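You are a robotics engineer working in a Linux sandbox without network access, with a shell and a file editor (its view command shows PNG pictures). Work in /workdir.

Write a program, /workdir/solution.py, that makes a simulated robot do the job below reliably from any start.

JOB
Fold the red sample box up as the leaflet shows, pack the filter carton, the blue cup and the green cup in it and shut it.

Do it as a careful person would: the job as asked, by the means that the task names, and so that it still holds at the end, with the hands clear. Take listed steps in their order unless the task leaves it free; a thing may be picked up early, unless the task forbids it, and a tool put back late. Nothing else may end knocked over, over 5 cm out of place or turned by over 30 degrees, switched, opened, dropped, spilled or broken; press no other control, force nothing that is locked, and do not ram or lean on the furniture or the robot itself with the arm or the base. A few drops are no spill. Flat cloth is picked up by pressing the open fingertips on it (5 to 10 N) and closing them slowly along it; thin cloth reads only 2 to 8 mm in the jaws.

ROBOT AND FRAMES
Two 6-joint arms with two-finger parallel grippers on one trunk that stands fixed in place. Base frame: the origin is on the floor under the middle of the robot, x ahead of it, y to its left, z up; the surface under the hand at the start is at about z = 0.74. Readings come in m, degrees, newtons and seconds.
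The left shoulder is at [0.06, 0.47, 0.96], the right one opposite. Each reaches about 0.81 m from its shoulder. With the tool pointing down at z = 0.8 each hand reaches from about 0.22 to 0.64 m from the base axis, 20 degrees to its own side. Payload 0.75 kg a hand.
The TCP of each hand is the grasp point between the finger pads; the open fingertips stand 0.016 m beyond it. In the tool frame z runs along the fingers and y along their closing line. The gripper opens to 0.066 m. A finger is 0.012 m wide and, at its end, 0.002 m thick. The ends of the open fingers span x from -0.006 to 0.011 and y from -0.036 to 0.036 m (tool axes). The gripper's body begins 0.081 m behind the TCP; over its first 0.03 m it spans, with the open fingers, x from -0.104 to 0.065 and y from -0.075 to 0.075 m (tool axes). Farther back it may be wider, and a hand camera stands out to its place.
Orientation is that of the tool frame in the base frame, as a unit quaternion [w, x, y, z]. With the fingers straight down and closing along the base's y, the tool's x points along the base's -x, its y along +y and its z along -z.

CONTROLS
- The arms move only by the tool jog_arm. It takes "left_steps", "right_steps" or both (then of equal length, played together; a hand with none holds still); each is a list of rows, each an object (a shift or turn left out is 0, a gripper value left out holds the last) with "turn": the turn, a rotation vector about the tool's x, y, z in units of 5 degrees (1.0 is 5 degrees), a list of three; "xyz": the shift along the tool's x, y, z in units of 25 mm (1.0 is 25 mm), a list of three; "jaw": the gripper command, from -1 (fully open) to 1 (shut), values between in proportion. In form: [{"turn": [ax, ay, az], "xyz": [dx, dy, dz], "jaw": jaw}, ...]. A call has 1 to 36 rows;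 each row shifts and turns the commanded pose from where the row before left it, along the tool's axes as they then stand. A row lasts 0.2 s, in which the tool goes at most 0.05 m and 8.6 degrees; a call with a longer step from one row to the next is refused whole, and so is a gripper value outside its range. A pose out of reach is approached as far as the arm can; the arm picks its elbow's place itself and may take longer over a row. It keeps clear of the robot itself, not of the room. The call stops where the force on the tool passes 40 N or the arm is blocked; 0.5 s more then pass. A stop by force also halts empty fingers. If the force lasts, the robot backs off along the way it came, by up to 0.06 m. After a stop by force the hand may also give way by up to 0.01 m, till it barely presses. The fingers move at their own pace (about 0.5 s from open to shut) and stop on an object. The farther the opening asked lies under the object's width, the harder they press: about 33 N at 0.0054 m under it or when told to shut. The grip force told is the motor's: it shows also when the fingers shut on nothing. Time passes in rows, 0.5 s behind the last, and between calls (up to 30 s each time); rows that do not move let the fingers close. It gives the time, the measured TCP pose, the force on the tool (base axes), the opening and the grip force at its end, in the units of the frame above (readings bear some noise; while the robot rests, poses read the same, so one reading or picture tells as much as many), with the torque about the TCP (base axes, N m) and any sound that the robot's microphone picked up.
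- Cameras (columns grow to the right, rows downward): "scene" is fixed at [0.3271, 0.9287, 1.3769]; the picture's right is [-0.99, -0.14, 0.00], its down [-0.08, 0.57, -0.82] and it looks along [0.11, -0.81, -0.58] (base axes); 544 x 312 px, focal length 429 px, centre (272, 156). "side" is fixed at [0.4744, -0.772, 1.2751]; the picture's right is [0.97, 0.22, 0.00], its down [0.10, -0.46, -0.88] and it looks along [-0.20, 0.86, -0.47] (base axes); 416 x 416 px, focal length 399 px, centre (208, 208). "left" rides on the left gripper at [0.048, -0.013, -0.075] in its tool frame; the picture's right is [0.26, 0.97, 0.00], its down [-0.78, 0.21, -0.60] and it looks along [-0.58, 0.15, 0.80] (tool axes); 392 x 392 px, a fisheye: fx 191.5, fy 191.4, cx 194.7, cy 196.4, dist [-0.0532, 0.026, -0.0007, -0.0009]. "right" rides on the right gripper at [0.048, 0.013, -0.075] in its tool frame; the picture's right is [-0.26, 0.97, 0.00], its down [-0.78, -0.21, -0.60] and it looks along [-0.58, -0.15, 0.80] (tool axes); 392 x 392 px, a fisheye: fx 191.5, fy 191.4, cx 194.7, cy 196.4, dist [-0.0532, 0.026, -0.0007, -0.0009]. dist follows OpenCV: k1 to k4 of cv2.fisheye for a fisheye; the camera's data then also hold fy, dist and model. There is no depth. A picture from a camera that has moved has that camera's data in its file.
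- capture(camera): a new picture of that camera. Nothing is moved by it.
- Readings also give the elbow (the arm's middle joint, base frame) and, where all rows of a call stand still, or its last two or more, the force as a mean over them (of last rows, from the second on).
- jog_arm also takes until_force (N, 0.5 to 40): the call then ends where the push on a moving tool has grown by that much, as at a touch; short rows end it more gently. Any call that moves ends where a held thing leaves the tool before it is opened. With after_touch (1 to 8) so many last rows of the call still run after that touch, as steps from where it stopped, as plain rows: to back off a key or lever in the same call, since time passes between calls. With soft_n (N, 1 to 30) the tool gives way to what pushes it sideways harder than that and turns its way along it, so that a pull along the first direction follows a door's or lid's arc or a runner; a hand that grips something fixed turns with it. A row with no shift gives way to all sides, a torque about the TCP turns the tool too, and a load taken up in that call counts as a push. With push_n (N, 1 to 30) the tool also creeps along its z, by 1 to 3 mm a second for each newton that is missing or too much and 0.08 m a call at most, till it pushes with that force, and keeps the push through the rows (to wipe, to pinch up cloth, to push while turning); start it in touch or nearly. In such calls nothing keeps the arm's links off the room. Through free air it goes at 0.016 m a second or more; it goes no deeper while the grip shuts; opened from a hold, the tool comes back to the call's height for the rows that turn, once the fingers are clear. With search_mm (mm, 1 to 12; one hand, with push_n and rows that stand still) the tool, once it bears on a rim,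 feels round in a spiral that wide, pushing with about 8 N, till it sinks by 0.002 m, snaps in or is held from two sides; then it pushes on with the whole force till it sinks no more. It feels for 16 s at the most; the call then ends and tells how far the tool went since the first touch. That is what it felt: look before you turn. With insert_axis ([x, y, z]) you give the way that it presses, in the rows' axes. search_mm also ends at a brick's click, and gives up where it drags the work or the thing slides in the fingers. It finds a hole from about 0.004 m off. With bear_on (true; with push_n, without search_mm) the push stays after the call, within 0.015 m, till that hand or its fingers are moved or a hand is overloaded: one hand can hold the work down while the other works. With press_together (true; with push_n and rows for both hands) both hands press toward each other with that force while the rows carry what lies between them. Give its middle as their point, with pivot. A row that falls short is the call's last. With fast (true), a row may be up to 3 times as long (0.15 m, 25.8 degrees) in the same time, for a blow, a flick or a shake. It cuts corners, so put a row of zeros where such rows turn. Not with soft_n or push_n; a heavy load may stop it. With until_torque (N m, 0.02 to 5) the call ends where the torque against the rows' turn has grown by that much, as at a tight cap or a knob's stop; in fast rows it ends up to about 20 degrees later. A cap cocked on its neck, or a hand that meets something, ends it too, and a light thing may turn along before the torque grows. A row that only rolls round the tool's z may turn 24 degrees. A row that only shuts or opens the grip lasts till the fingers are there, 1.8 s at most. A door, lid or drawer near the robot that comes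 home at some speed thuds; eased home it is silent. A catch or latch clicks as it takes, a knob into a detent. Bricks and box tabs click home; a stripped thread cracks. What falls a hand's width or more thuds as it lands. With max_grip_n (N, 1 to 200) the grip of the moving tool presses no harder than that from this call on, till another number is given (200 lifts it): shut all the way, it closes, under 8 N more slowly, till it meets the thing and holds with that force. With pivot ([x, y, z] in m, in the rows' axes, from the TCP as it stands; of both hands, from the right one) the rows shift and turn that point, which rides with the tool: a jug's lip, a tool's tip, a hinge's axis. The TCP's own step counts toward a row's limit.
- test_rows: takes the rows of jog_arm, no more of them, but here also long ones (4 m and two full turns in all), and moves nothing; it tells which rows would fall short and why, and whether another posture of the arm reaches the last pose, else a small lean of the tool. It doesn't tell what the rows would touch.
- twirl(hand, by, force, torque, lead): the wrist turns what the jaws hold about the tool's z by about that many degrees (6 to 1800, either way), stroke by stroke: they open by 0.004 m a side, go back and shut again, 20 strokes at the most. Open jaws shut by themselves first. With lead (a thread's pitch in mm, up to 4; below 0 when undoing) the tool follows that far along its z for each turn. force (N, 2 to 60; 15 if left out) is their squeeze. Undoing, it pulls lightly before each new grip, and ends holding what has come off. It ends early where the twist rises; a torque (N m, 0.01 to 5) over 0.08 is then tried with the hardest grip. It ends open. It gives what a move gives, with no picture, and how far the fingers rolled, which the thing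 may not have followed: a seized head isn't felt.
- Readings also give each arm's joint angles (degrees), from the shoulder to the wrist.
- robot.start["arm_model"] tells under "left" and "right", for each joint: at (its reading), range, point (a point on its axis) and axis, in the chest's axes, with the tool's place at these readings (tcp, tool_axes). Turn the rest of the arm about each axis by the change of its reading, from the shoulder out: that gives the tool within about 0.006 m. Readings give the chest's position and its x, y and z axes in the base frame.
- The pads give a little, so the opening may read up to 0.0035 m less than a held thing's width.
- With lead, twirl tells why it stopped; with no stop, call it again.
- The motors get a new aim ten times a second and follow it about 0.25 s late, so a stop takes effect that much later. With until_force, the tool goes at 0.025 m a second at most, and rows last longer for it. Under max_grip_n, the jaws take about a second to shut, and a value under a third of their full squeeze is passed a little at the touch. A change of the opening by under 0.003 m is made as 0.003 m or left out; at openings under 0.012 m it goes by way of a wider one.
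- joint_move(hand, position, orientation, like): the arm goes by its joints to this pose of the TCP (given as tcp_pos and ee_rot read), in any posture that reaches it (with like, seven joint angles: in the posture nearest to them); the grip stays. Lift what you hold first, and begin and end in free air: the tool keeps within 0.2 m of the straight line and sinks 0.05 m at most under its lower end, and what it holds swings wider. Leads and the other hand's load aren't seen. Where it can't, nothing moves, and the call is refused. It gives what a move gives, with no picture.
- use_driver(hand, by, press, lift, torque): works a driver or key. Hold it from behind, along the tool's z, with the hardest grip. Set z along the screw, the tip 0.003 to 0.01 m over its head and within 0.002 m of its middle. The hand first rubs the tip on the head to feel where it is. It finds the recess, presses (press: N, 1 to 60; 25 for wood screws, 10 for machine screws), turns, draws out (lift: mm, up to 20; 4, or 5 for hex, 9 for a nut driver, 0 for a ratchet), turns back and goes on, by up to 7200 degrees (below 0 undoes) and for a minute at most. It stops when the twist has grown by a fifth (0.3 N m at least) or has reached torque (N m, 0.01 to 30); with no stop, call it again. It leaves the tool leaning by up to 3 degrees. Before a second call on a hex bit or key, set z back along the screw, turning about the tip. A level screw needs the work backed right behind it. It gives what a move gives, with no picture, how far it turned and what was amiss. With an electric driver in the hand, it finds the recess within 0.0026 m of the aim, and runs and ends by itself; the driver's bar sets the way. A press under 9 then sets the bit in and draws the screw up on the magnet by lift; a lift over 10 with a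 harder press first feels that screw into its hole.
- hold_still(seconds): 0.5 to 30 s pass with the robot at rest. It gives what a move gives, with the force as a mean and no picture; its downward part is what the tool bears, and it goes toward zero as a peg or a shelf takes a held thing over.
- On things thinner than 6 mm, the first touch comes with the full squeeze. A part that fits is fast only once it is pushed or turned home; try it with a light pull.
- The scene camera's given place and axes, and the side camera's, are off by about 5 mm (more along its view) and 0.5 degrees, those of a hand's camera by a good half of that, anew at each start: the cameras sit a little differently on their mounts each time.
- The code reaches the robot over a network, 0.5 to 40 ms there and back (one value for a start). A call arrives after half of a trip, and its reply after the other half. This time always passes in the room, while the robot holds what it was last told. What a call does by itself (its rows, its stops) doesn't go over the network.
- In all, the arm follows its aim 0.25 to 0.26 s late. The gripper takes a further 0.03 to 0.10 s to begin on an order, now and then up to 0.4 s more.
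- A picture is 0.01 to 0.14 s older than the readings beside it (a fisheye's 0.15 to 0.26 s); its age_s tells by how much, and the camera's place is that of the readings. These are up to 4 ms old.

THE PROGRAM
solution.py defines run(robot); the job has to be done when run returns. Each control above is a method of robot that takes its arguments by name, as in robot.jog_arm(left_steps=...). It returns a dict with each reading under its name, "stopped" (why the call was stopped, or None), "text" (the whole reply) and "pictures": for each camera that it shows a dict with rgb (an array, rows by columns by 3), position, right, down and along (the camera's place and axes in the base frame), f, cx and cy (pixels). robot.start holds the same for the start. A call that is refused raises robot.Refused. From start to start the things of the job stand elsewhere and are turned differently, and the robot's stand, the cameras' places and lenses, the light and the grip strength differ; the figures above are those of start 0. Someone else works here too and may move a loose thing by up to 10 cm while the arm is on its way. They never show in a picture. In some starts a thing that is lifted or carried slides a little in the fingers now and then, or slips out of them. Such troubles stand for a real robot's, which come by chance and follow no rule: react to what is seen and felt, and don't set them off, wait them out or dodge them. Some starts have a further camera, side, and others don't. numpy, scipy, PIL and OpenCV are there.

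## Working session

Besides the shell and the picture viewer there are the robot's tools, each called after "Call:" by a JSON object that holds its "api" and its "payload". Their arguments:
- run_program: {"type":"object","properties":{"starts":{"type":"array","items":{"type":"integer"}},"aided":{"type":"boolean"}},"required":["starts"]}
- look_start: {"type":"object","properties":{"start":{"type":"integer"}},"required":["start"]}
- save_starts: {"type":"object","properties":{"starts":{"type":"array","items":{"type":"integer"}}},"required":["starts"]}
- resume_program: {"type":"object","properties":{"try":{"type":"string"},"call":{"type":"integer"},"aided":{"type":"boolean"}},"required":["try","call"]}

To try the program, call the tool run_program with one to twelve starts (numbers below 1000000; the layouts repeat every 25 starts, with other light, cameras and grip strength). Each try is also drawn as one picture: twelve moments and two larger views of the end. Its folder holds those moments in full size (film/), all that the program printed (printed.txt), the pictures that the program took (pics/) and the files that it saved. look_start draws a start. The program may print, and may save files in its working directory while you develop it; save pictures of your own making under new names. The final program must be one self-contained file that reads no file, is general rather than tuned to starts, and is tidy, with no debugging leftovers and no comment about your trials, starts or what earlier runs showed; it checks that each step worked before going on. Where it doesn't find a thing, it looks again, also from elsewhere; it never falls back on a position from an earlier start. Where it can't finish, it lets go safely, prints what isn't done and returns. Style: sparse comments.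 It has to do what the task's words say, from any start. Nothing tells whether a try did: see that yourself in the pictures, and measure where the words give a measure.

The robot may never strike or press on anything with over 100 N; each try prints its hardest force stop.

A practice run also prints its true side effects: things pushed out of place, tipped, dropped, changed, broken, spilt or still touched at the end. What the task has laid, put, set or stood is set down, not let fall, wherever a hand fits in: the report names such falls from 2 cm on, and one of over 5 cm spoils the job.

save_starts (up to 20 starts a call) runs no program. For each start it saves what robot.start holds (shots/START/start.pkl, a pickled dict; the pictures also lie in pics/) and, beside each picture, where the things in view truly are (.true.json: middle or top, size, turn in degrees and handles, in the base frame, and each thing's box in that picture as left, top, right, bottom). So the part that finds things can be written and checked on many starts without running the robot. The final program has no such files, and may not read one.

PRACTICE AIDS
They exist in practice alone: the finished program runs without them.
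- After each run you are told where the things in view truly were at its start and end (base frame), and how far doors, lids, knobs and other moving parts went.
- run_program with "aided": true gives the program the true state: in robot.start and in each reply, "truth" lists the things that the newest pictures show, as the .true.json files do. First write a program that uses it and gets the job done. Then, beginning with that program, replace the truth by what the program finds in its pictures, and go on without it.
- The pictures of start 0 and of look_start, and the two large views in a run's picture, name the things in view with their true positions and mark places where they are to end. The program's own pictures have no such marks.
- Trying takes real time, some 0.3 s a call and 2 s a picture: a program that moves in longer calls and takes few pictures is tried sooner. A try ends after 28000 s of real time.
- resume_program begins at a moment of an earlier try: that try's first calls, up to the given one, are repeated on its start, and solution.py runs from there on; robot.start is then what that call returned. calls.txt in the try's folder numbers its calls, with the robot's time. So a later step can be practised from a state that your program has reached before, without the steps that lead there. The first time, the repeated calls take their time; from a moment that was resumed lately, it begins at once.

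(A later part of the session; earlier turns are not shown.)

```bash
cd /workdir; cat src/c_arm.py src/d_map.py
```

```text
# ---------------------------------------------------------------- the arms

OPEN = 66.0
DEAD_BAND = vec(0.12, 0.8, 0.43, 0.2, 0.22, 0.15)
SAG = vec(0, 1.0, 0.5, 0, 0, 0)
CLOSE_ENOUGH = vec(0.07, 0.08, 0.1, 0.3, 0.17, 0.5)
GIVE = vec(0.7, 0.2, 0.2, 0.3, 0.05, 0.3)  # degrees for each N m
BLOCKS = np.array([((-22, -78, -95), (22, 78, -70)), ((40, -28, -95), (65, 28, -70)),
                   ((-120, -21, -135), (-35, 21, -90)), ((-35, -35, -230), (35, 35, -95))])
FINGER_EDGES = (([(-1.2, 33.3, 11.7), (-15.9, 37, -30.3)], (-1, -1, 0)),
                ([(1.9, 33, 14.7), (6.9, 33, 14.7)], (0, -1, 1)),
                ([(9.6, 37, 11.7), (15, 46.3, -13.3)], (1, 0, 0.5)))


def tip(finger=0, gap=OPEN):
    """The end of the finger on the tool's +y or -y side, or (0) the middle between them."""
    return vec(4.5, finger * (gap / 2 + 1), 16.2)


@functools.lru_cache(None)
def finger_points(finger, gap, spacing):
    """Points on the four edges of a finger, in the tool frame."""
    rings = [[(x, finger * (gap / 2 + y), z) for x in xs for y in ys]
             for z, xs, ys in ((16.2, (0, 10), (0, 2)), (-28, (-16, 20), (4, 22)), (-68, (-27, 30), (7, 28)))]
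    return np.vstack([rings[0]] + [along(edge, spacing)[0] for edge in zip(*rings)])


@functools.lru_cache(None)
def hull(gap):
    """Points on the outside of the gripper, in the tool frame."""
    points = [*finger_points(1, gap, 10), *finger_points(-1, gap, 10)]
    for low, high in BLOCKS:
        axes = [np.linspace(a, b, 2 + (b - a) // 30) for a, b in zip(low, high)]
        points += list(np.stack(np.meshgrid(*axes), -1).reshape(-1, 3))
    return np.array(points)


class Way:
    """A pose to pass: the tool's point `at` lies at p. push is a force to exert there, gap the jaws' opening."""

    def __init__(self, p, R, at=(0, 0, 0), push=(0, 0, 0), gap=None):
        self.at, self.R, self.push, self.gap = vec(*at), R, vec(*push), gap
        self.tcp = p - R @ self.at

    @property
    def point(self):
        return self.tcp + self.R @ self.at

    def shifted(self, shift, push=(0, 0, 0)):
        return Way(self.point + shift, self.R, self.at, push, self.gap)

    def swung(self, hinge, turn):
        return Way(hinge + rot(turn) @ (self.point - hinge), rot(turn) @ self.R, self.at, self.push, self.gap)


class Arm:
    def __init__(self, name, reply):
        self.name, self.side = name, SIGN[name]
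        self.offsets = np.zeros(18)  # of the joints, the shoulder's place and turn, the camera's place and turn
        self.gap, self.middle, self.holding, self.carrying = OPEN, SAG.copy(), None, False
        self.read(reply)
        p, R = forward(self.side, self.q)
        camera = Camera(reply['pictures'][name])
        self.mount = vec(48.1, -12.8 * self.side, -74.9), R.T @ camera.R
        self.restart()

    def read(self, reply):
        turn = Rotation.from_quat(np.roll(reply[self.name + '_ee_rot'], -1)).as_matrix()
        self.q = inverse(self.side, np.array(reply[self.name + '_tcp_pos']) * 1000, turn)
        self.readings, self.force = reply[self.name + '_joint angles'], np.array(reply[self.name + '_force'])
        self.width = reply[self.name + '_gripper_width'] * 1000

    def restart(self):
        self.sent, self.aim = self.q, self.q
        self.heading, self.run, self.push, self.at = np.zeros(6), np.zeros(6), np.zeros(3), np.zeros(3)

    def pose(self, q=None, offsets=None):
        """Where the TCP truly is at these joint readings."""
        o = self.offsets if offsets is None else offsets
        p, R = forward(self.side, (self.q if q is None else q) + o[:6])
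        lean, pivot = rot(o[9:12]), shoulder(self.side)
        return lean @ (p - pivot) + pivot + o[6:9], lean @ R

    def joints(self, p, R):
        o = self.offsets
        lean, pivot = rot(o[9:12]), shoulder(self.side)
        return inverse(self.side, (p - pivot - o[6:9]) @ lean + pivot, lean.T @ R) - o[:6]

    def camera_pose(self, q=None, offsets=None):
        o = self.offsets if offsets is None else offsets
        p, R = self.pose(q, o)
        return p + R @ (self.mount[0] + o[12:15]), R @ rot(o[15:]) @ self.mount[1]

    def where(self, at):
        p, R = self.pose()
        return p + R @ at

    def body(self, q=None, gap=None):
        p, R = self.pose(self.aim if q is None else q)
        return p + hull(self.gap if gap is None else gap) @ R.T

    def row(self, q, gap, push=np.zeros(3), at=np.zeros(3)):
        """The next row toward joint readings q, led by what friction, sag and the push will take off it."""
        step, self.aim, self.gap, self.push, self.at = q - self.aim, q, gap, push, at
        self.heading = np.clip(self.heading + step / 0.08, -1, 1)
        self.run = np.where(self.run * step >= 0, self.run + step, step)
        torque = np.degrees(jacobian(self.side, q, at)[:3].T @ push) / 1000
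        p0, R0 = forward(self.side, self.sent)
        self.sent = q + DEAD_BAND * self.heading - self.middle + GIVE * torque
        p, R = forward(self.side, self.sent)
        return {'xyz': (R0.T @ (p - p0) / 25).tolist(), 'turn': (rotvec(R0.T @ R) / 5).tolist(),
                'jaw': float(1 - 2 * self.gap / OPEN)}

    def learn(self):
        """After a move through free air: where the joints come to rest beside their aim."""
        rest = np.clip(self.q - self.sent + DEAD_BAND * self.heading, SAG - 1, SAG + 1)
        self.middle += 0.3 * (rest - self.middle) * (abs(self.run) > 0.5)

    def correct(self):
        """Leads the joints on that rest beside their aim, and lets friction hold the others."""
        miss = self.q - self.aim
        off = abs(miss) > CLOSE_ENOUGH
        self.middle = np.clip(self.middle + miss * off * 0.35, SAG - 1, SAG + 1)
        self.heading = -np.sign(miss) * off

    def fit_fingers(self, cameras):
        """The camera's shift on its mount, from where the open fingers stand in its pictures."""
        light = np.percentile([c.rgb.max(2) for c in cameras], 75, axis=0).astype(np.float32)
        dark = -np.log(cv2.GaussianBlur(light, (0, 0), 0.7) + 10)
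        camera = copy.copy(cameras[0])
        camera.p, camera.R = self.mount
        points, ways, out = [], [], []
        for flip in (vec(1, 1, 1), vec(1, -1, 1)):
            for (a, b), side in FINGER_EDGES:
                points += list(np.linspace(a, b, 8) * flip)
                ways += [unit(np.subtract(b, a)) * flip] * 8
                out += [side * flip] * 8
        points, ways, out = np.array(points), np.array(ways), np.array(out)
        shifts = np.stack(np.meshgrid(*[np.arange(-9, 9.1, 1.5)] * 3), -1).reshape(-1, 1, 3)
        pixels, n = camera.project(points - shifts), normals(camera, points, ways, out)[1]
        contrast = np.clip(sample(dark, pixels - 2 * n) - sample(dark, pixels + 2 * n), 0, 0.5)
        move = np.r_[shifts[contrast.sum(1).argmax(), 0], 0, 0, 0]
        for reach in (4, 3, 2):
            pixels, n = normals(camera, points, ways, out, move)
            edge, drop = find_drops(dark, pixels, n, reach)
            move, firmness = robust_step(lambda m: ((camera.project(points, m) - edge) * n).sum(1)[drop > 0.15],
                                         move, reach / 4, vec(3, 3, 3, 0.3, 0.3, 0.3))
        return move, firmness


def apart(a, b):
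    """The room between two grippers, each given as TCP, axes and opening."""
    room = np.inf
    for (p, R, gap), (other, turn, opening) in ((a, b), (b, a)):
        points = (other + hull(opening) @ turn.T - p) @ R
        jaws = [((-w, -gap / 2 - d, low), (w, gap / 2 + d, high)) for w, d, low, high in ((28, 28, -70, -20), (17, 17, -20, 16))]
        room = min(room, *(block_distance(points, *np.array(block)).min() for block in [*BLOCKS, *jaws]))
    return room


def slack(q):
    """How many degrees the joints are inside their comfortable range."""
    return min(q[2] - 32, 150 - q[2], 130 - abs(q[3]), q[4] - 14, 118 - q[4], 168 - abs(q[5]), 64 - q[1])


def weights(firmness, slack):
    """Turns an error into standard deviations, given how firmly it was measured and the model's own slack."""
    return np.linalg.cholesky(np.linalg.inv(np.linalg.inv(firmness + 1e-6 * np.eye(6)) + np.diag(slack ** 2))).T


OFFSET_SIZES = 2 * vec(0.7, 0.5, 0.5, 3, 3, 3, 3, 3, 2, 0.25, 0.25, 0.01, 3, 3, 3, 0.3, 0.3, 0.3)


def calibrate(arms, views, fingers, pose):
    """Fits the arms' offsets and the blank's pose to views: (arm, readings, camera in the box frame, weights)."""
    def residual(x):
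        offsets, box = dict(zip(arms, x[:36].reshape(2, 18))), Box(*pose + x[36:])
        out = [W @ (offsets[arm][12:] - move) for arm, (move, W) in fingers.items()]
        for arm, q, (p, R), W in views:
            cp, cR = arm.camera_pose(q, offsets[arm])
            out.append(W @ np.r_[cp - box.world(p), rotvec(cR @ (box.R @ R).T)])
        return np.concatenate(out)
    x = np.r_[arms[0].offsets, arms[1].offsets, 0, 0, 0]
    for scale in (20, 6, 2):
        x, _ = robust_step(residual, x, scale, np.r_[OFFSET_SIZES, OFFSET_SIZES, 50, 50, 50], 2)
    arms[0].offsets, arms[1].offsets = x[:36].reshape(2, 18)
    return pose + x[36:], np.linalg.norm(residual(x)[12:].reshape(-1, 6), axis=1)


# ---------------------------------------------------------------- the table from above

CELL = 5.0
GROUND = np.stack([*np.mgrid[0:900:CELL, -650:650:CELL], np.full((180, 260), TABLE)], -1)


def ground_view(camera, height=0.0):
    """The picture laid on the table's plane, and where it shows that plane rather than the dark robot."""
    pixels = camera.project(GROUND + Z * height).astype(np.float32)
    rgb = cv2.remap(cv2.GaussianBlur(camera.rgb, (0, 0), 0.8), pixels[..., 0], pixels[..., 1], cv2.INTER_LINEAR)
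    shown = camera.covers(pixels)
    middle = shown & (abs(GROUND[..., 0] - 450) < 200) & (abs(GROUND[..., 1] + 50) < 350)
    if middle.sum() < 100:
        return rgb, shown & False, middle
    shown &= rgb.max(2) > 0.5 * np.percentile(rgb.max(2)[middle], 70)
    return rgb, shown, shown & middle


def find_blank(cameras):
    """Rough pose of the flat blank, or None."""
    votes, count = 0, 1e-3
    for camera in cameras:
        rgb, shown, middle = ground_view(camera)
        if middle.any():
            red = redness(rgb)
            table = min(np.percentile(red[middle], 25), 0.15)
            votes, count = votes + np.clip((red - table - 0.14) / 0.08, -1, 1) * shown, count + shown
    votes = np.pad((votes / np.maximum(count, 1) + 0 * GROUND[..., 0]).astype(np.float32), 60)
    best, pose = 0.35, None
    for yaw in range(-90, 91, 3):
        inside = np.zeros((121, 121), np.uint8)
        cv2.fillPoly(inside, [np.int32((OUTLINE @ rz(yaw)[:2, :2].T / CELL + 60)[:, ::-1] * 8)], 1, shift=3)
        ring = cv2.dilate(inside, np.ones((15, 15))) - inside
        score = cv2.matchTemplate(votes, np.float32(inside / inside.sum() - ring / ring.sum()) / 2, cv2.TM_CCORR)
        if score.max() > best:
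            best, pose = score.max(), np.r_[GROUND[np.unravel_index(score.argmax(), score.shape)][:2], yaw]
    return pose


def tints(rgb):
    """Red over green and green over blue, as logarithms."""
    f = np.log(rgb.astype(np.float32) + 8)
    return f[..., :2] - f[..., 1:]


def map_obstacles(cameras, box, items):
    """For each cell, the distance to whatever large thing no picture shows to be bare table."""
    beside = box.distance(GROUND)
    free = (beside < 12) | (GROUND[..., 0] < 290) | (GROUND[..., 1] > 430) | (GROUND[..., 1] < -300)
    for item in items:
        free |= item.distance(GROUND) < 20
    near = np.zeros_like(free)
    for camera in sorted(cameras, key=lambda c: c.dist is None):
        rgb, shown, _ = ground_view(camera)
        ring = shown & (beside > 20) & (beside < 120) & (GROUND[..., 0] > 260)
        if ring.sum() > 300:
            like = np.linalg.norm(tints(rgb) - np.median(tints(rgb)[ring], 0), axis=-1) < 0.09
            free |= binary_opening(like & shown, np.ones((4, 4))) & ~(near & (camera.dist is None))
            near |= shown & (camera.dist is not None)
    patches = label(binary_opening(~free, np.ones((3, 3))))[0]
    return distance_transform_edt((patches == 0) | (np.bincount(patches.ravel()) < 400)[patches]) * CELL
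```

```bash
cd /workdir; cat src/e_robot.py src/z_dev.py; cat go x8.py mk L
```

```text
# ---------------------------------------------------------------- moving

PLATE = vec(-300, -700, 775), vec(178, 700, 835)
TALL = 270.0
ASTRAY = vec(0.6, 1.3, 1.1, 1.2, 1.2, 1.2)
VIEWS = ((0, 0, 0), (-25, 15, 70), (0, 30, 110), (20, 10, -40), (-35, 35, -90), (-35, 15, -130))


class Stopped(Failed):
    pass


class Hands:
    """Both arms, what stands round them, and moves that keep clear of it."""

    def __init__(self, robot):
        self.robot, self.sounds = robot, ''
        self.left, self.right = self.arms = [Arm(name, robot.start) for name in SIGN]
        self.box, self.obstacles, self.items = None, None, {}

    def other(self, arm):
        return self.left if arm is self.right else self.right

    def take(self, reply):
        for arm in self.arms:
            arm.read(reply)
        self.sounds += str(reply.get('heard') or '')
        return reply

    def wait(self, seconds):
        self.take(self.robot.hold_still(seconds=seconds))

    def picture(self, arm):
        camera = Camera(self.robot.capture(camera=arm.name)['pictures'][arm.name])
        camera.p, camera.R = arm.camera_pose()
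        return camera

    def send(self, steps, rest=0, **options):
        """Plays each arm's steps (joints, opening, push, point pushed with), then rest rows that stand still."""
        steps = {arm: s + [s[-1]] * rest for arm, s in steps.items()}
        done, count = 0, len(next(iter(steps.values())))
        for _ in range(30):
            rows = {arm.name + '_steps': [arm.row(*step) for step in s[done:done + 36]] for arm, s in steps.items()}
            stopped = self.take(self.robot.jog_arm(**rows, **options))['stopped']
            if stopped:
                # A stop drops the commands of both arms. Card that gives way in the jaws causes one, too.
                steps = {arm: steps.get(arm) or [(arm.aim, arm.gap, arm.push, arm.at)] * count for arm in self.arms}
                for arm in self.arms:
                    arm.restart()
                if 'left the tool' not in stopped or any(arm.carrying for arm in self.arms):
                    break
            done += max(int(re.search(r'row (\d+)', stopped + ' row 1')[1]) - 1, 0) if stopped else 36
            if done >= count:
                return
        raise Stopped(stopped)

    def move(self, paths, pace=12, rest=0):
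        """Takes each arm straight through its list of ways, pace mm a row."""
        steps = {arm: [(arm.aim, arm.gap, arm.push)] for arm in paths}
        for ways in zip(*paths.values()):
            legs = [(arm, way, *arm.pose(steps[arm][-1][0]), *steps[arm][-1][1:3]) for arm, way in zip(paths, ways)]
            n = max(max(1, np.linalg.norm(way.tcp - p) / pace, np.linalg.norm(rotvec(R.T @ way.R)) / 5,
                        np.linalg.norm(way.push - push) / 4) for _, way, p, R, _, push in legs)
            for t in np.linspace(0, 1, int(np.ceil(n)) + 1)[1:]:
                for arm, way, p, R, gap, push in legs:
                    turn, point = R @ rot(rotvec(R.T @ way.R) * t), p + R @ way.at
                    q = arm.joints(point + (way.point - point) * t - turn @ way.at, turn)
                    opening = gap if way.gap is None else gap + (way.gap - gap) * t
                    steps[arm].append((q, opening, push + (way.push - push) * t, way.at))
        self.send({arm: s[1:] for arm, s in steps.items()}, rest)

    def settle(self, arm, within=1.0):
        for _ in range(4):
            if np.linalg.norm(arm.pose()[0] - arm.pose(arm.aim)[0]) < within:
                break
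            arm.correct()
            self.send({arm: [(arm.aim, arm.gap)]}, 1)

    def room_distance(self, points):
        near = block_distance(points, *PLATE)
        beside = map_coordinates(self.obstacles, ((points - GROUND[0, 0])[..., :2] / CELL).T, order=1, mode='nearest')
        near = np.minimum(near, np.maximum(beside.T, points[..., 2] - TABLE - TALL))
        for item in self.items.values():
            near = np.minimum(near, item.distance(points))
        return near

    def clearance(self, arm, q):
        points, other = arm.body(q), self.other(arm)
        return min(points[:, 2].min() - TABLE, self.room_distance(points).min(), self.box.distance(points).min(),
                   apart((*arm.pose(q), arm.gap), (*other.pose(other.aim), other.gap)))

    def travel(self, arm, way, rest=0):
        """Through free air to a way, by the joints and over whatever lies between."""
        if way.gap is not None and way.gap < arm.gap:
            arm.gap = way.gap
        ends = [arm.pose(arm.aim), (way.tcp, way.R)]
        home = unit((shoulder(arm.side) - way.tcp) * [1, 1, 0])
        best, route = -np.inf, None
        for shift in (0 * Z, 40 * Z, 80 * Z, 140 * Z, 80 * Z + 80 * home, 200 * Z + 60 * home):
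            stops = [arm.aim, *(arm.joints(p + shift, R) for p, R in ends), arm.joints(*ends[1])]
            path = np.vstack([np.linspace(a, b, 2 + int(self.rows_between(arm, a, b)))[1:]
                              for a, b in zip(stops, stops[1:]) if abs(b - a).max() > 1e-3] or [stops[-1]])
            room = np.array([self.clearance(arm, q) for q in [arm.aim, *path]])
            places = np.array([arm.pose(q)[0] for q in [arm.aim, *path]])
            need = np.minimum(*(room[end] + np.linalg.norm(places - places[end], axis=1) / 4 for end in (0, -1)))
            score = (room - np.minimum(need, 22)).min() - 5 * max(0, 15 - path[:, 2].min())
            if score > best:
                best, route = score, path
            if score > -2:
                break
        if best < -2: log('TIGHT', arm.name, best)
        steps = [(q, arm.gap) for q in route]
        if way.gap is not None and way.gap != arm.gap:
            steps += [(route[-1], way.gap)] * 3
        self.send({arm: steps}, rest)
        if (abs(arm.q - arm.aim) > ASTRAY).any():
            self.align(arm, arm.aim)
        else:
            arm.learn()

    def align(self, arm, q):
        """Sets the arm's command anew: rows are relative, so one that fell short shifts all later ones."""
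        p, R = forward(arm.side, q - arm.middle)
        self.take(self.robot.joint_move(hand=arm.name, position=(p / 1000).tolist(), like=arm.readings,
                                        orientation=np.roll(Rotation.from_matrix(R).as_quat(), 1).tolist()))
        arm.restart()
        arm.sent, arm.aim = q - arm.middle, q

    @staticmethod
    def rows_between(arm, a, b):
        v = np.array([jacobian(arm.side, q) @ (b - a) for q in (a, (a + b) / 2, b)])
        return max(np.linalg.norm(v[:, :3], axis=1).max() / 30, np.linalg.norm(v[:, 3:], axis=1).max() / 6.5,
                   abs(b - a).max() / 7)

    def park(self, arm):
        self.travel(arm, Way(vec(290, 310 * arm.side, 950), tool(-40 * arm.side, 0), gap=OPEN))

    def reachable(self, arm, ways):
        return all(slack(arm.joints(way.tcp, way.R)) >= 0 for way in ways)

    def rate(self, arm, ways, beside=(), clear=False, floor=-np.inf):
        """The least room that the ways leave to the joints' limits, the surroundings, the other hand and (clear) the box."""
        joints = np.array([arm.joints(way.tcp, way.R) for way in ways])
        room = min(30, 2 * min(map(slack, joints)), 120 - abs(np.diff(joints, axis=0)).max(initial=0))
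        for way in ways:
            if room > floor:
                gap = way.gap or 0.0
                points = way.tcp + hull(gap) @ way.R.T
                room = min(room, self.room_distance(points).min(), points[hull(gap)[:, 2] < -40, 2].min() - TABLE,
                           *(apart((way.tcp, way.R, gap), (w.tcp, w.R, w.gap or 0.0)) for w in beside))
                if clear:
                    room = min(room, 2 * self.box.distance(points[points[:, 2] > way.point[2] + 15]).min())
        return room

    def choose(self, arm, plan, *options, beside=(), clear=False, enough=30):
        """Of the plan's options, each in order of preference, those that leave most room."""
        best, choice = -np.inf, None
        for index in sorted(itertools.product(*(range(len(o)) for o in options)), key=sum):
            values = [o[i] for o, i in zip(options, index)]
            if enough - sum(index) > best:
                room = min(enough, self.rate(arm, plan(*values), beside, clear, best + sum(index))) - sum(index)
                if room > best:
                    best, choice, self.room = room, values, room + sum(index)
        log('choice', arm.name, choice, self.room)
        return choice

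    def view_of(self, arm, R, points, heights=(110, 150)):
        """A clear pose, turned as R, from which the hand's camera sees most of the points."""
        camera = copy.copy(self.lens[arm.name])
        centre, best, choice = points.mean(0), -np.inf, None
        for dx, dy, z in itertools.product(range(-200, 121, 40), range(-80, 241, 40), heights):
            way = Way(vec(centre[0] + dx, centre[1] + dy * arm.side, TABLE + z), R, gap=OPEN)
            camera.p, camera.R = way.tcp + R @ arm.mount[0], R @ arm.mount[1]
            pixels = camera.project(points)
            seen = camera.covers(pixels, 15) & ((pixels[:, 1] < 140) | (abs(pixels[:, 0] - 195) < 60))
            score = (seen * np.minimum(1, 230 / np.linalg.norm(points - camera.p, axis=1)) ** 2).mean()
            if score > best and self.reachable(arm, [way]) and self.clearance(arm, arm.joints(way.tcp, R)) > 35:
                best, choice = score, way
        return choice

    def survey(self):
        """Finds the flat blank and measures the arms' errors against its outline."""
        cameras = [Camera(p) for p in self.robot.start['pictures'].values()]
        self.lens = {name: Camera(self.robot.start['pictures'][name]) for name in SIGN}
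        pose = find_blank(cameras)
        self.box = Box(*pose)
        self.find_items(cameras)
        self.obstacles = map_obstacles(cameras, self.box, self.items.values())
        for arm in self.arms:
            self.align(arm, arm.q)
            self.park(arm)
        self.snap('clear', *[n for n in self.robot.start['pictures'] if n not in SIGN])
        shots = []
        for arm in self.arms:
            for turn, tilt, roll in VIEWS:
                way = self.view_of(arm, tool((turn - 50) * arm.side, tilt, roll * arm.side), self.box.world(RIM))
                if way:
                    self.travel(arm, way, rest=3)
                    shots.append((arm, arm.q, self.picture(arm)))
            self.park(arm)
        fingers = {}
        for arm in self.arms:
            move, firmness = arm.fit_fingers([camera for a, _, camera in shots if a is arm])
            fingers[arm] = move, weights(firmness, vec(0.4, 0.4, 0.4, 0.1, 0.1, 0.1))
        for search in (10, 3):
            views = []
            for arm, q, camera in shots:
                camera.p, camera.R = arm.camera_pose(q)
                found = sight_blank(camera, self.box, search)
                if found:
                    camera.move(found[0])
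                    views.append((arm, q, (self.box.local(camera.p), self.box.R.T @ camera.R),
                                  weights(found[1], vec(0.4, 0.4, 0.4, 0.08, 0.08, 0.08))))
            self.box.pose, misfit = calibrate(self.arms, views, fingers, self.box.pose)
            log('cal', pose, self.box.pose, misfit)
        self.obstacles = map_obstacles(cameras + [shot[2] for shot in shots], self.box, self.items.values())


# ================================================================ development harness
import pickle, base64, zlib, time, io, traceback
LOG = open('log.txt', 'w'); REC = []; TRUTH = {}
def log(*a):
    f = lambda x: np.round(x, 1).tolist() if isinstance(x, (np.ndarray, float, np.floating)) else x
    print(*[f(x) for x in a], file=LOG, flush=True)
SHORT = {'front wall': 'front', 'wall top': 'top', 'inner wall': 'inner', 'back wall': 'back', 'lid': 'lid', 'lid flap': 'flap'}
for _n, _s in SIGN.items():
    SHORT.update({_n + ' side': ('side', _s), _n + ' front ear': ('front ear', _s), _n + ' back ear': ('back ear', _s), _n + ' lid wing': ('wing', _s)})
def abbr(k): return k if isinstance(k, str) else ''.join(w[0] for w in k[0].split()) + 'LR'[k[1] < 0]
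class Proxy:
    def __init__(s, r, n=0, names=None): s.r, s.n, s.start, s.Refused = r, n, r.start, r.Refused; s.note(r.start); s.start_names = names or list(r.start['pictures'])
    def note(s, rep):
        s.t = rep.get('time_s', getattr(s, 't', 0))
        for t in rep.get('truth') or []: TRUTH[t['name']] = dict(t, n=s.n)
    def __getattr__(s, k):
        def f(**a):
            if k == 'joint_move': log('align', a['hand'])
            s.n += 1; rep = getattr(s.r, k)(**a); s.note(rep); s.last = rep
            if rep.get('stopped'): log('STOP', rep['stopped'][:150])
            if rep.get('heard'): log('HEARD', rep['heard'])
            return rep
        return f
def true_angles(): return {SHORT[n[15:]]: t['now'] for n, t in TRUTH.items() if n[15:] in SHORT and 'now' in t}
def true_pose():
    b = TRUTH['red sample box']; return vec(b['centre'][0] * 1000, b['centre'][1] * 1000, wrap(b['yaw'] + 90))
def freeze(o):
    class P(pickle.Pickler):
        def persistent_id(s, x):
            if isinstance(x, Proxy): return 'robot'
            if isinstance(x, type) and globals().get(x.__name__) is x and x.__module__ == Proxy.__module__: return 'class ' + x.__name__
    f = io.BytesIO(); P(f).dump(o); return base64.b64encode(zlib.compress(f.getvalue())).decode()
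def thaw(txt, robot):
    class U(pickle.Unpickler):
        def persistent_load(s, k): return robot if k == 'robot' else globals()[k[6:]]
    return U(io.BytesIO(zlib.decompress(base64.b64decode(txt)))).load()
class Dev(Job):
    gauge = np.zeros(3); tag = ''
    def say(s, tag, *arms):
        a = true_angles(); o = []
        for arm in arms:
            at = arm.at; p, R = arm.pose(arm.aim); o += [arm.name[0], 'aim', s.box.local(p + R @ at), 'err', (arm.where(at) - p - R @ at) @ s.box.R, 'F', (arm.force @ s.box.R).round(), 'w', round(arm.width, 1)]
        d = true_pose() + s.gauge - s.box.pose if TRUTH else np.zeros(3); b = TRUTH.get('red sample box', {})
        ch = {k: v for k, v in a.items() if abs(v - s.__dict__.setdefault('said', {}).get(k, 0)) > 0.6}; s.said.update(ch)
        log(f'[{s.robot.t:.0f}]', tag, *o, ' '.join(f'{abbr(k)}={v:.0f}' for k, v in ch.items()), *(['box', d.round()] if abs(d).max() > 1.5 else []), *(['tilt', b.get('tilt'), b['centre'][2]] if b.get('tilt') else []))
    def truly(s):
        s.box.pose = true_pose() + s.gauge; s.box.angles.update(true_angles())
        for n, size in SIZES.items():
            if n in TRUTH: s.items[n] = Item(n, size, vec(*TRUTH[n]['centre'][:2], 0) * 1000 + s.gauge + TRUTH[n]['yaw'] * Z); s.items[n].z = TRUTH[n]['foot_top_z'][0] * 1000
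    record = True
    def look(s, *a, **k):
        if s.record: s.wait(0.5); s.unsure = a; s.snap(traceback.extract_stack()[-2].name, *s.robot.start_names)
        s.truly()
    def look_for(s, name):
        if s.record: s.wait(0.5); s.unsure = name; s.snap('item', s.arm_for(name).name, 'scene')
        s.truly()
    def find_items(s, cameras):
        pose = s.box.pose; s.truly(); s.box.pose = pose
    def work(s, first=0, last=99, marks=True):
        for i, (what, done, step) in enumerate(list(s.steps())):
            if first <= i <= last:
                if marks: s.mark(str(i))
                log('STEP', i, what); s.ensure(what, done, step); s.say('done')
        s.mark(str(last + 1))
    def keep(s, name, camera, tag):
        REC.append(dict(q=[a.q for a in s.arms], cam=name, tag=tag, camera=dict(camera.__dict__), truth=dict(TRUTH), angles=true_angles(), pose=true_pose() + s.gauge if TRUTH else None, belief=(s.box.pose.copy(), dict(s.box.angles)), bodies=[a.body(a.q) for a in s.arms], gaps=[a.width for a in s.arms], unsure=s.__dict__.get('unsure'), offsets=[a.offsets for a in s.arms], gauge=s.gauge, time=s.robot.t, items={n: (i.pose.copy(), i.z) for n, i in s.items.items()}))
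    def picture(s, arm):
        c = super().picture(arm); s.keep(arm.name, c, s.tag); return c
    def snap(s, tag, *names):
        s.tag = tag
        for n in names or ('side', 'scene'):
            if n in SIGN: s.picture(getattr(s, n))
            else: s.keep(n, Camera(s.robot.capture(camera=n)['pictures'][n]), tag)
    def survey(s):
        super().survey()
        if TRUTH: s.gauge = s.box.pose - true_pose(); log('gauge', s.gauge, [a.offsets.round(1).tolist() for a in s.arms])
    def mark(s, name):
        log('MARK', name, s.robot.n)
        for c in s.lens.values(): c.rgb = np.zeros_like(c.rgb)
        open(f'state_{name}.txt', 'w').write(repr((s.robot.n, freeze((s.__dict__, TRUTH)), s.robot.start_names)))
def run(robot):
    t0 = time.time(); job = None
    if STATE:
        robot = Proxy(robot, STATE[0], STATE[2]); job = Test.__new__(Test); d, T = thaw(STATE[1], robot); job.__dict__.update(d); T.update(TRUTH); TRUTH.update(T)
    else: job = Test(Proxy(robot))
    try: job.test(STAGE)
    except Exception: log(*[l.strip()[:160] for l in traceback.format_exc().split('\n') if 'File' in l and 'line' in l or 'Error' in l or 'Failed' in l or 'Refused' in l][1:]); job.snap('error')
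    finally:
        pickle.dump(REC, open('rec.pkl', 'wb')); log('END', job.robot.n, job.robot.t, 'real', round(time.time() - t0))
#!/bin/bash
# ./go last [run mark]
cd /workdir; ./mk x8.py $2 $3; echo "LAST=$1" >> solution.py
class Test(Dev):
    def test(s, stage):
        if stage is None: s.survey(); s.truly()
        s.work(int(stage or 0), LAST)
#!/bin/bash
# ./mk test.py [run mark]
cd /workdir; cat src/[a-z]_*.py > solution.py
if [ -n "$2" ]; then d=$(ls -d runs/$2 runs/$2_* 2>/dev/null| head -1); echo "STATE=$(cat $d/state_$3.txt); STAGE='$3'" >> solution.py; echo $d $(grep "MARK $3 " $d/log.txt); else echo "STATE=None; STAGE=None" >> solution.py; fi
cat $1 >> solution.py; python3 -m py_compile solution.py
#!/bin/bash
# ./L regex run# : logs of all starts of a run
n=${2:-$(ls /workdir/runs | tail -1 | cut -c1-3)}
for d in $(ls -d /workdir/runs/$n /workdir/runs/${n}_* 2>/dev/null); do echo "== $(basename $d)"; grep -E "${1:-.}" $d/log.txt | grep -v '^MARK' | cut -c1-${W:-200}; done
```

```bash
cd /workdir; cat off.py tl.py t28.py; cat show.py
```

```text
"""offline: load a marked state without a robot"""
import glob,sys,os
os.chdir('/tmp')
for f in sorted(glob.glob('/workdir/src/[a-z]_*.py')): exec(compile(open(f).read(),f,'exec'))
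def state(run,mark):
    d=sorted(glob.glob(f'/workdir/runs/{run}*'))[-1]; st=eval(open(f'{d}/state_{mark}.txt').read())
    job=Dev.__new__(Dev); dd,T=thaw(st[1],None); job.__dict__.update(dd); TRUTH.update(T); return job
np.set_printoptions(precision=1,suppress=True,linewidth=200)
def why(job,arm,ways,beside=()):
    for w in ways:
        q=arm.joints(w.tcp,w.R); g=w.gap or 0.; P=w.tcp+hull(g)@w.R.T
        st=np.maximum(map_coordinates(job.obstacles,((P-GROUND[0,0])[:,:2]/CELL).T,order=1,mode='nearest'),P[:,2]-TABLE-270).min()
        print('   ',arm.name[0],q.round(),'slack',round(slack(q)),'plate',round(block_distance(P,*PLATE).min()),'stand',round(st),'table',round(P[hull(g)[:,2]<-40][:,2].min()-TABLE),'apart',[round(min([apart((w.tcp,w.R,g),(b.tcp,b.R,b.gap or 0.)) for b in beside],default=99))])
import json,pickle,numpy as np
def truth(i):
    T={}
    for c in ['scene','side','left','right']:
        try:
            for t in json.load(open(f'/workdir/shots/{i}/pics/000_{c}.true.json'))['things']: T[t['name']]=t
        except FileNotFoundError: pass
    return T
def start(i): return pickle.load(open(f'/workdir/shots/{i}/start.pkl','rb'))
import cv2,glob,os
def lastrun(k=1): return sorted(glob.glob('/workdir/runs/*'))[-k]
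def rec(d=None): return pickle.load(open((d or lastrun())+'/rec.pkl','rb'))
def sheet(ims,cols,out,size=None,labels=None):
    if size: 
        o=[]
        for i in ims:
            f=min(size[0]/i.shape[1],size[1]/i.shape[0]); j=cv2.resize(i,None,fx=f,fy=f,interpolation=cv2.INTER_CUBIC if f>1 else cv2.INTER_AREA)
            c=np.zeros((size[1],size[0],3),np.uint8); c[:j.shape[0],:j.shape[1]]=j[:size[1],:size[0]]; o.append(c)
        ims=o
    ims=[np.ascontiguousarray(i) for i in ims]
    if labels:
        for i,l in zip(ims,labels): cv2.putText(i,str(l),(3,14),0,0.5,(255,255,0),1,cv2.LINE_AA)
    while len(ims)%cols: ims.append(np.zeros_like(ims[0]))
    cv2.imwrite(out,np.vstack([np.hstack(ims[i:i+cols]) for i in range(0,len(ims),cols)])[:,:,::-1])
def proj(P,X):
    X=np.asarray(X,float); Rc=np.array([P['right'],P['down'],P['along']]); c=(X-np.array(P['position']))@Rc.T
    if P.get('model')=='fisheye':
        r=np.hypot(c[...,0],c[...,1])+1e-12; th=np.arctan2(r,c[...,2]); k=P['dist']; d=th*(1+k[0]*th**2+k[1]*th**4+k[2]*th**6+k[3]*th**8)
        return np.stack([P['cx']+P['f']*d*c[...,0]/r,P['cy']+P['fy']*d*c[...,1]/r],-1)
    return np.stack([P['cx']+P['f']*c[...,0]/c[...,2],P['cy']+P['f']*c[...,1]/c[...,2]],-1)
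from off import *
job=state('017','cal'); job.items={}
import off; off.log=lambda *a:None
maps=pickle.load(open('/tmp/maps.pkl','rb')); U=np.min(list(maps.values()),0); job.obstacles=distance_transform_edt((U>0)|(GROUND[...,1]>430)|(GROUND[...,1]<-250))*CELL
box=job.box; L,R=job.arms
for a in job.arms: a.offsets*=0
def clear(*states):
    r=30
    for st in states or [{}]:
        P=np.vstack([along(np.c_[PANELS[k][3],np.zeros(len(PANELS[k][3]))],20,True)[0]@Rk.T+t for k,(Rk,t) in box.frames(st).items() if k]); r=min(r,job.room_distance(P).min())
    return r
def ch(*a,**k): o=job.choose(*a,**k); return job.room,o
def pr(*a,**k): job.pressing(*a,**k); return job.room
SI={('side',1):79,('side',-1):79}; EA={**SI,**{(k,s):85 for k in ('front ear','back ear') for s in (1,-1)}}; FR={**EA,('side',1):89,('side',-1):89,'front':90,'top':81,'inner':99}
BA={**FR,'back':40}; WI={**BA,('wing',1):85,('wing',-1):85}; FL={**WI,'flap':65}
def at(p,A): box.pose=vec(*p); box.angles=dict.fromkeys(PANELS,0.); box.angles.update(A)
def sides():
    yield clear({},{('side',1):45,('side',-1):45},SI)
    for a in (L,R):
        W=job.sweeping(a,15)[::2]; W=[W[0].shifted(box.R@Y*25*a.side)]+W; yield job.rate(a,W); yield pr(job.other(a),[(0,-y*a.side,3) for y in (30,45,15)],W)
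def ears(pairs=((('front ear',1),L),(('back ear',-1),R),(('front ear',-1),R),(('back ear',1),R),(('back ear',1),L))):
    for name,a in pairs:
        r,o=ch(a,lambda *o:job.ear_pushing(name,a,*o)[:8:2],LEANS[0],(0,10,20),LEANS[2]); yield r; far=1 if name[0]=='front ear' else -1
        yield pr(job.other(a),[(x*far,-y*a.side,3) for x,y in ((20,35),(0,45),(95,40),(95,10),(20,10))],job.ear_pushing(name,a,*o)[:8:2])
def front():
    yield clear({},{'front':20},{'front':35}); U=[job.under_front().shifted(box.R@Y*30),job.under_front()]
    yield job.rate(L,U+job.raising())+0; yield job.rate(L,job.rolling()); yield job.rate(R,[job.side_grip()],U)
    yield pr(R,[(x,y,3) for x,y in ((25,-40),(10,-40),(25,-25),(35,-55))],job.raising()[::3]+job.rolling()[::3])
    box.angles.update(FR); yield pr(R,[(-60,y,54) for y in (-45,-60,-30)],job.rolling()[-1:]); yield job.rate(L,[job.front_grip()])
def back():
    yield clear(); H=[job.front_grip()]; yield job.rate(L,job.pitched(H*8)[::3])
    def plan(*o): w=job.back_raising(*o); w[0].gap=56.; return [w[0].shifted(-40*w[0].R[:,2])]+w
    yield ch(R,plan,(-30,-45,-15),(1,-1),beside=H)[0]
def app(w): return [w[0].shifted(-40*w[0].R[:,2])]+w
def wing(sd):
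    yield clear(); H=[job.front_grip()]; yield job.rate(L,H); yield ch(R,lambda *o:app(job.wing_twisting(sd,*o)),(60,70),(1,-1),(55,70,88),beside=H)[0]
def flap():
    yield clear(); H=[job.front_grip()]; yield job.rate(L,H); yield ch(R,lambda *o:app(job.flap_twisting(*o)),(-30,-45,-15),(1,-1),beside=H)[0]
def lid():
    yield clear(); H=[job.front_grip()]; yield job.rate(L,H); yield job.rate(R,job.wedging()+[job.wedge(78,7,93,18,22),job.wedge(88,16,93,18,22)],H)
    W=[job.wedge(90,l,93,18,22) for l in (30,45,60,76)]; W+=[W[-1].shifted(-60*W[-1].R[:,2])]; yield job.rate(R,W)
    yield ch(L,lambda *o:[job.lid_pressing(a,0,*o) for a in (75,90)],(-70,-90,-110),(40,30),(0,90,-90),beside=W[-2:])[0]
ST=dict(sides=(sides,{},FOR_SIDES),ears=(ears,SI,FOR_SIDES),front=(front,EA,FOR_FRONT),back=(back,FR,FOR_BACK),wingR=(lambda:wing(-1),BA,FOR_BACK),wingL=(lambda:wing(1),BA,FOR_FAR_WING),flap=(flap,WI,FOR_FLAP),lid=(lid,FL,FOR_LID))
def search(k,d=(-20,0,20),e=(-30,0,30),g=(-10,0,10),n=4,p0=None):
    f,A,p=ST[k]; res=[]; p=p if p0 is None else vec(*p0)
    for o in itertools.product(d,e,g):
        at(p+o,A); r=[]
        for v in f():
            r.append(v)
            if v<0: break
        res.append((min(r)+sum(r)/200,p+o,r))
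    for m,p,r in sorted(res,key=lambda r:-r[0])[:n]: print('   ',k,p,np.round(r))
if __name__=='__main__':
    for k,(f,A,p) in ST.items(): at(p,A); print(k,p,np.round(list(f())))
import argparse,glob
from tl import *
for f in sorted(glob.glob('/workdir/src/[abc]_*.py')): exec(open(f).read())
def cam(r): c=Camera.__new__(Camera); c.__dict__.update(r['camera']); return c
if __name__=='__main__':
    ap=argparse.ArgumentParser(); ap.add_argument('cams'); ap.add_argument('-c',type=int,default=4); ap.add_argument('-s',type=int,default=392); ap.add_argument('-p',type=float,nargs=4,default=[0,0,40,170]); ap.add_argument('-r'); ap.add_argument('-k',default=':'); ap.add_argument('-t'); ap.add_argument('-m',action='store_true')
    a=ap.parse_args(); d=sorted(glob.glob(f'/workdir/runs/{a.r}*'))[-1] if a.r else None
    R=[r for r in rec(d) if r['cam'] in a.cams.split(',') and (not a.t or any(t in str(r['tag']) for t in a.t.split(',')))]
    idx=list(range(len(R))); idx=eval(f'idx[{a.k}]') if ':' in a.k else eval(f'[{a.k}]'); ims=[]
    for i in idx:
        r=R[i]; c=cam(r); box=Box(*(r['belief'][0] if r['pose'] is None else r['pose'])); box.angles.update(r['angles'] or r['belief'][1]); f=a.s/392; o=np.zeros(2); h=a.s
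        if c.dist is None:
            P=box.world(*a.p[:3]); w=c.f[0]*a.p[3]/np.linalg.norm(P-c.p); f=a.s/(2*w); h=int(a.s*.8); o=vec(a.s/2,h*.55)-f*c.project(P)
        im=cv2.warpAffine(c.rgb,np.array([[f,0,o[0]],[0,f,o[1]]]),(a.s,h),flags=cv2.INTER_CUBIC); im=(255*(im/255.)**0.7).astype(np.uint8)
        if a.m:
            for k,(Rk,t) in box.frames().items():
                if k: 
                    for u in c.project(along(np.c_[PANELS[k][3],np.full(len(PANELS[k][3]),1.5)],4,True)[0]@Rk.T+t)*f+o: cv2.circle(im,(int(u[0]+.5),int(u[1]+.5)),0,(0,255,255),-1)
        ims.append(im)
    sheet(ims,a.c,'/workdir/v/a.png',size=(a.s,max(i.shape[0] for i in ims)),labels=[f"{i} {R[i]['tag']}" for i in idx])
```

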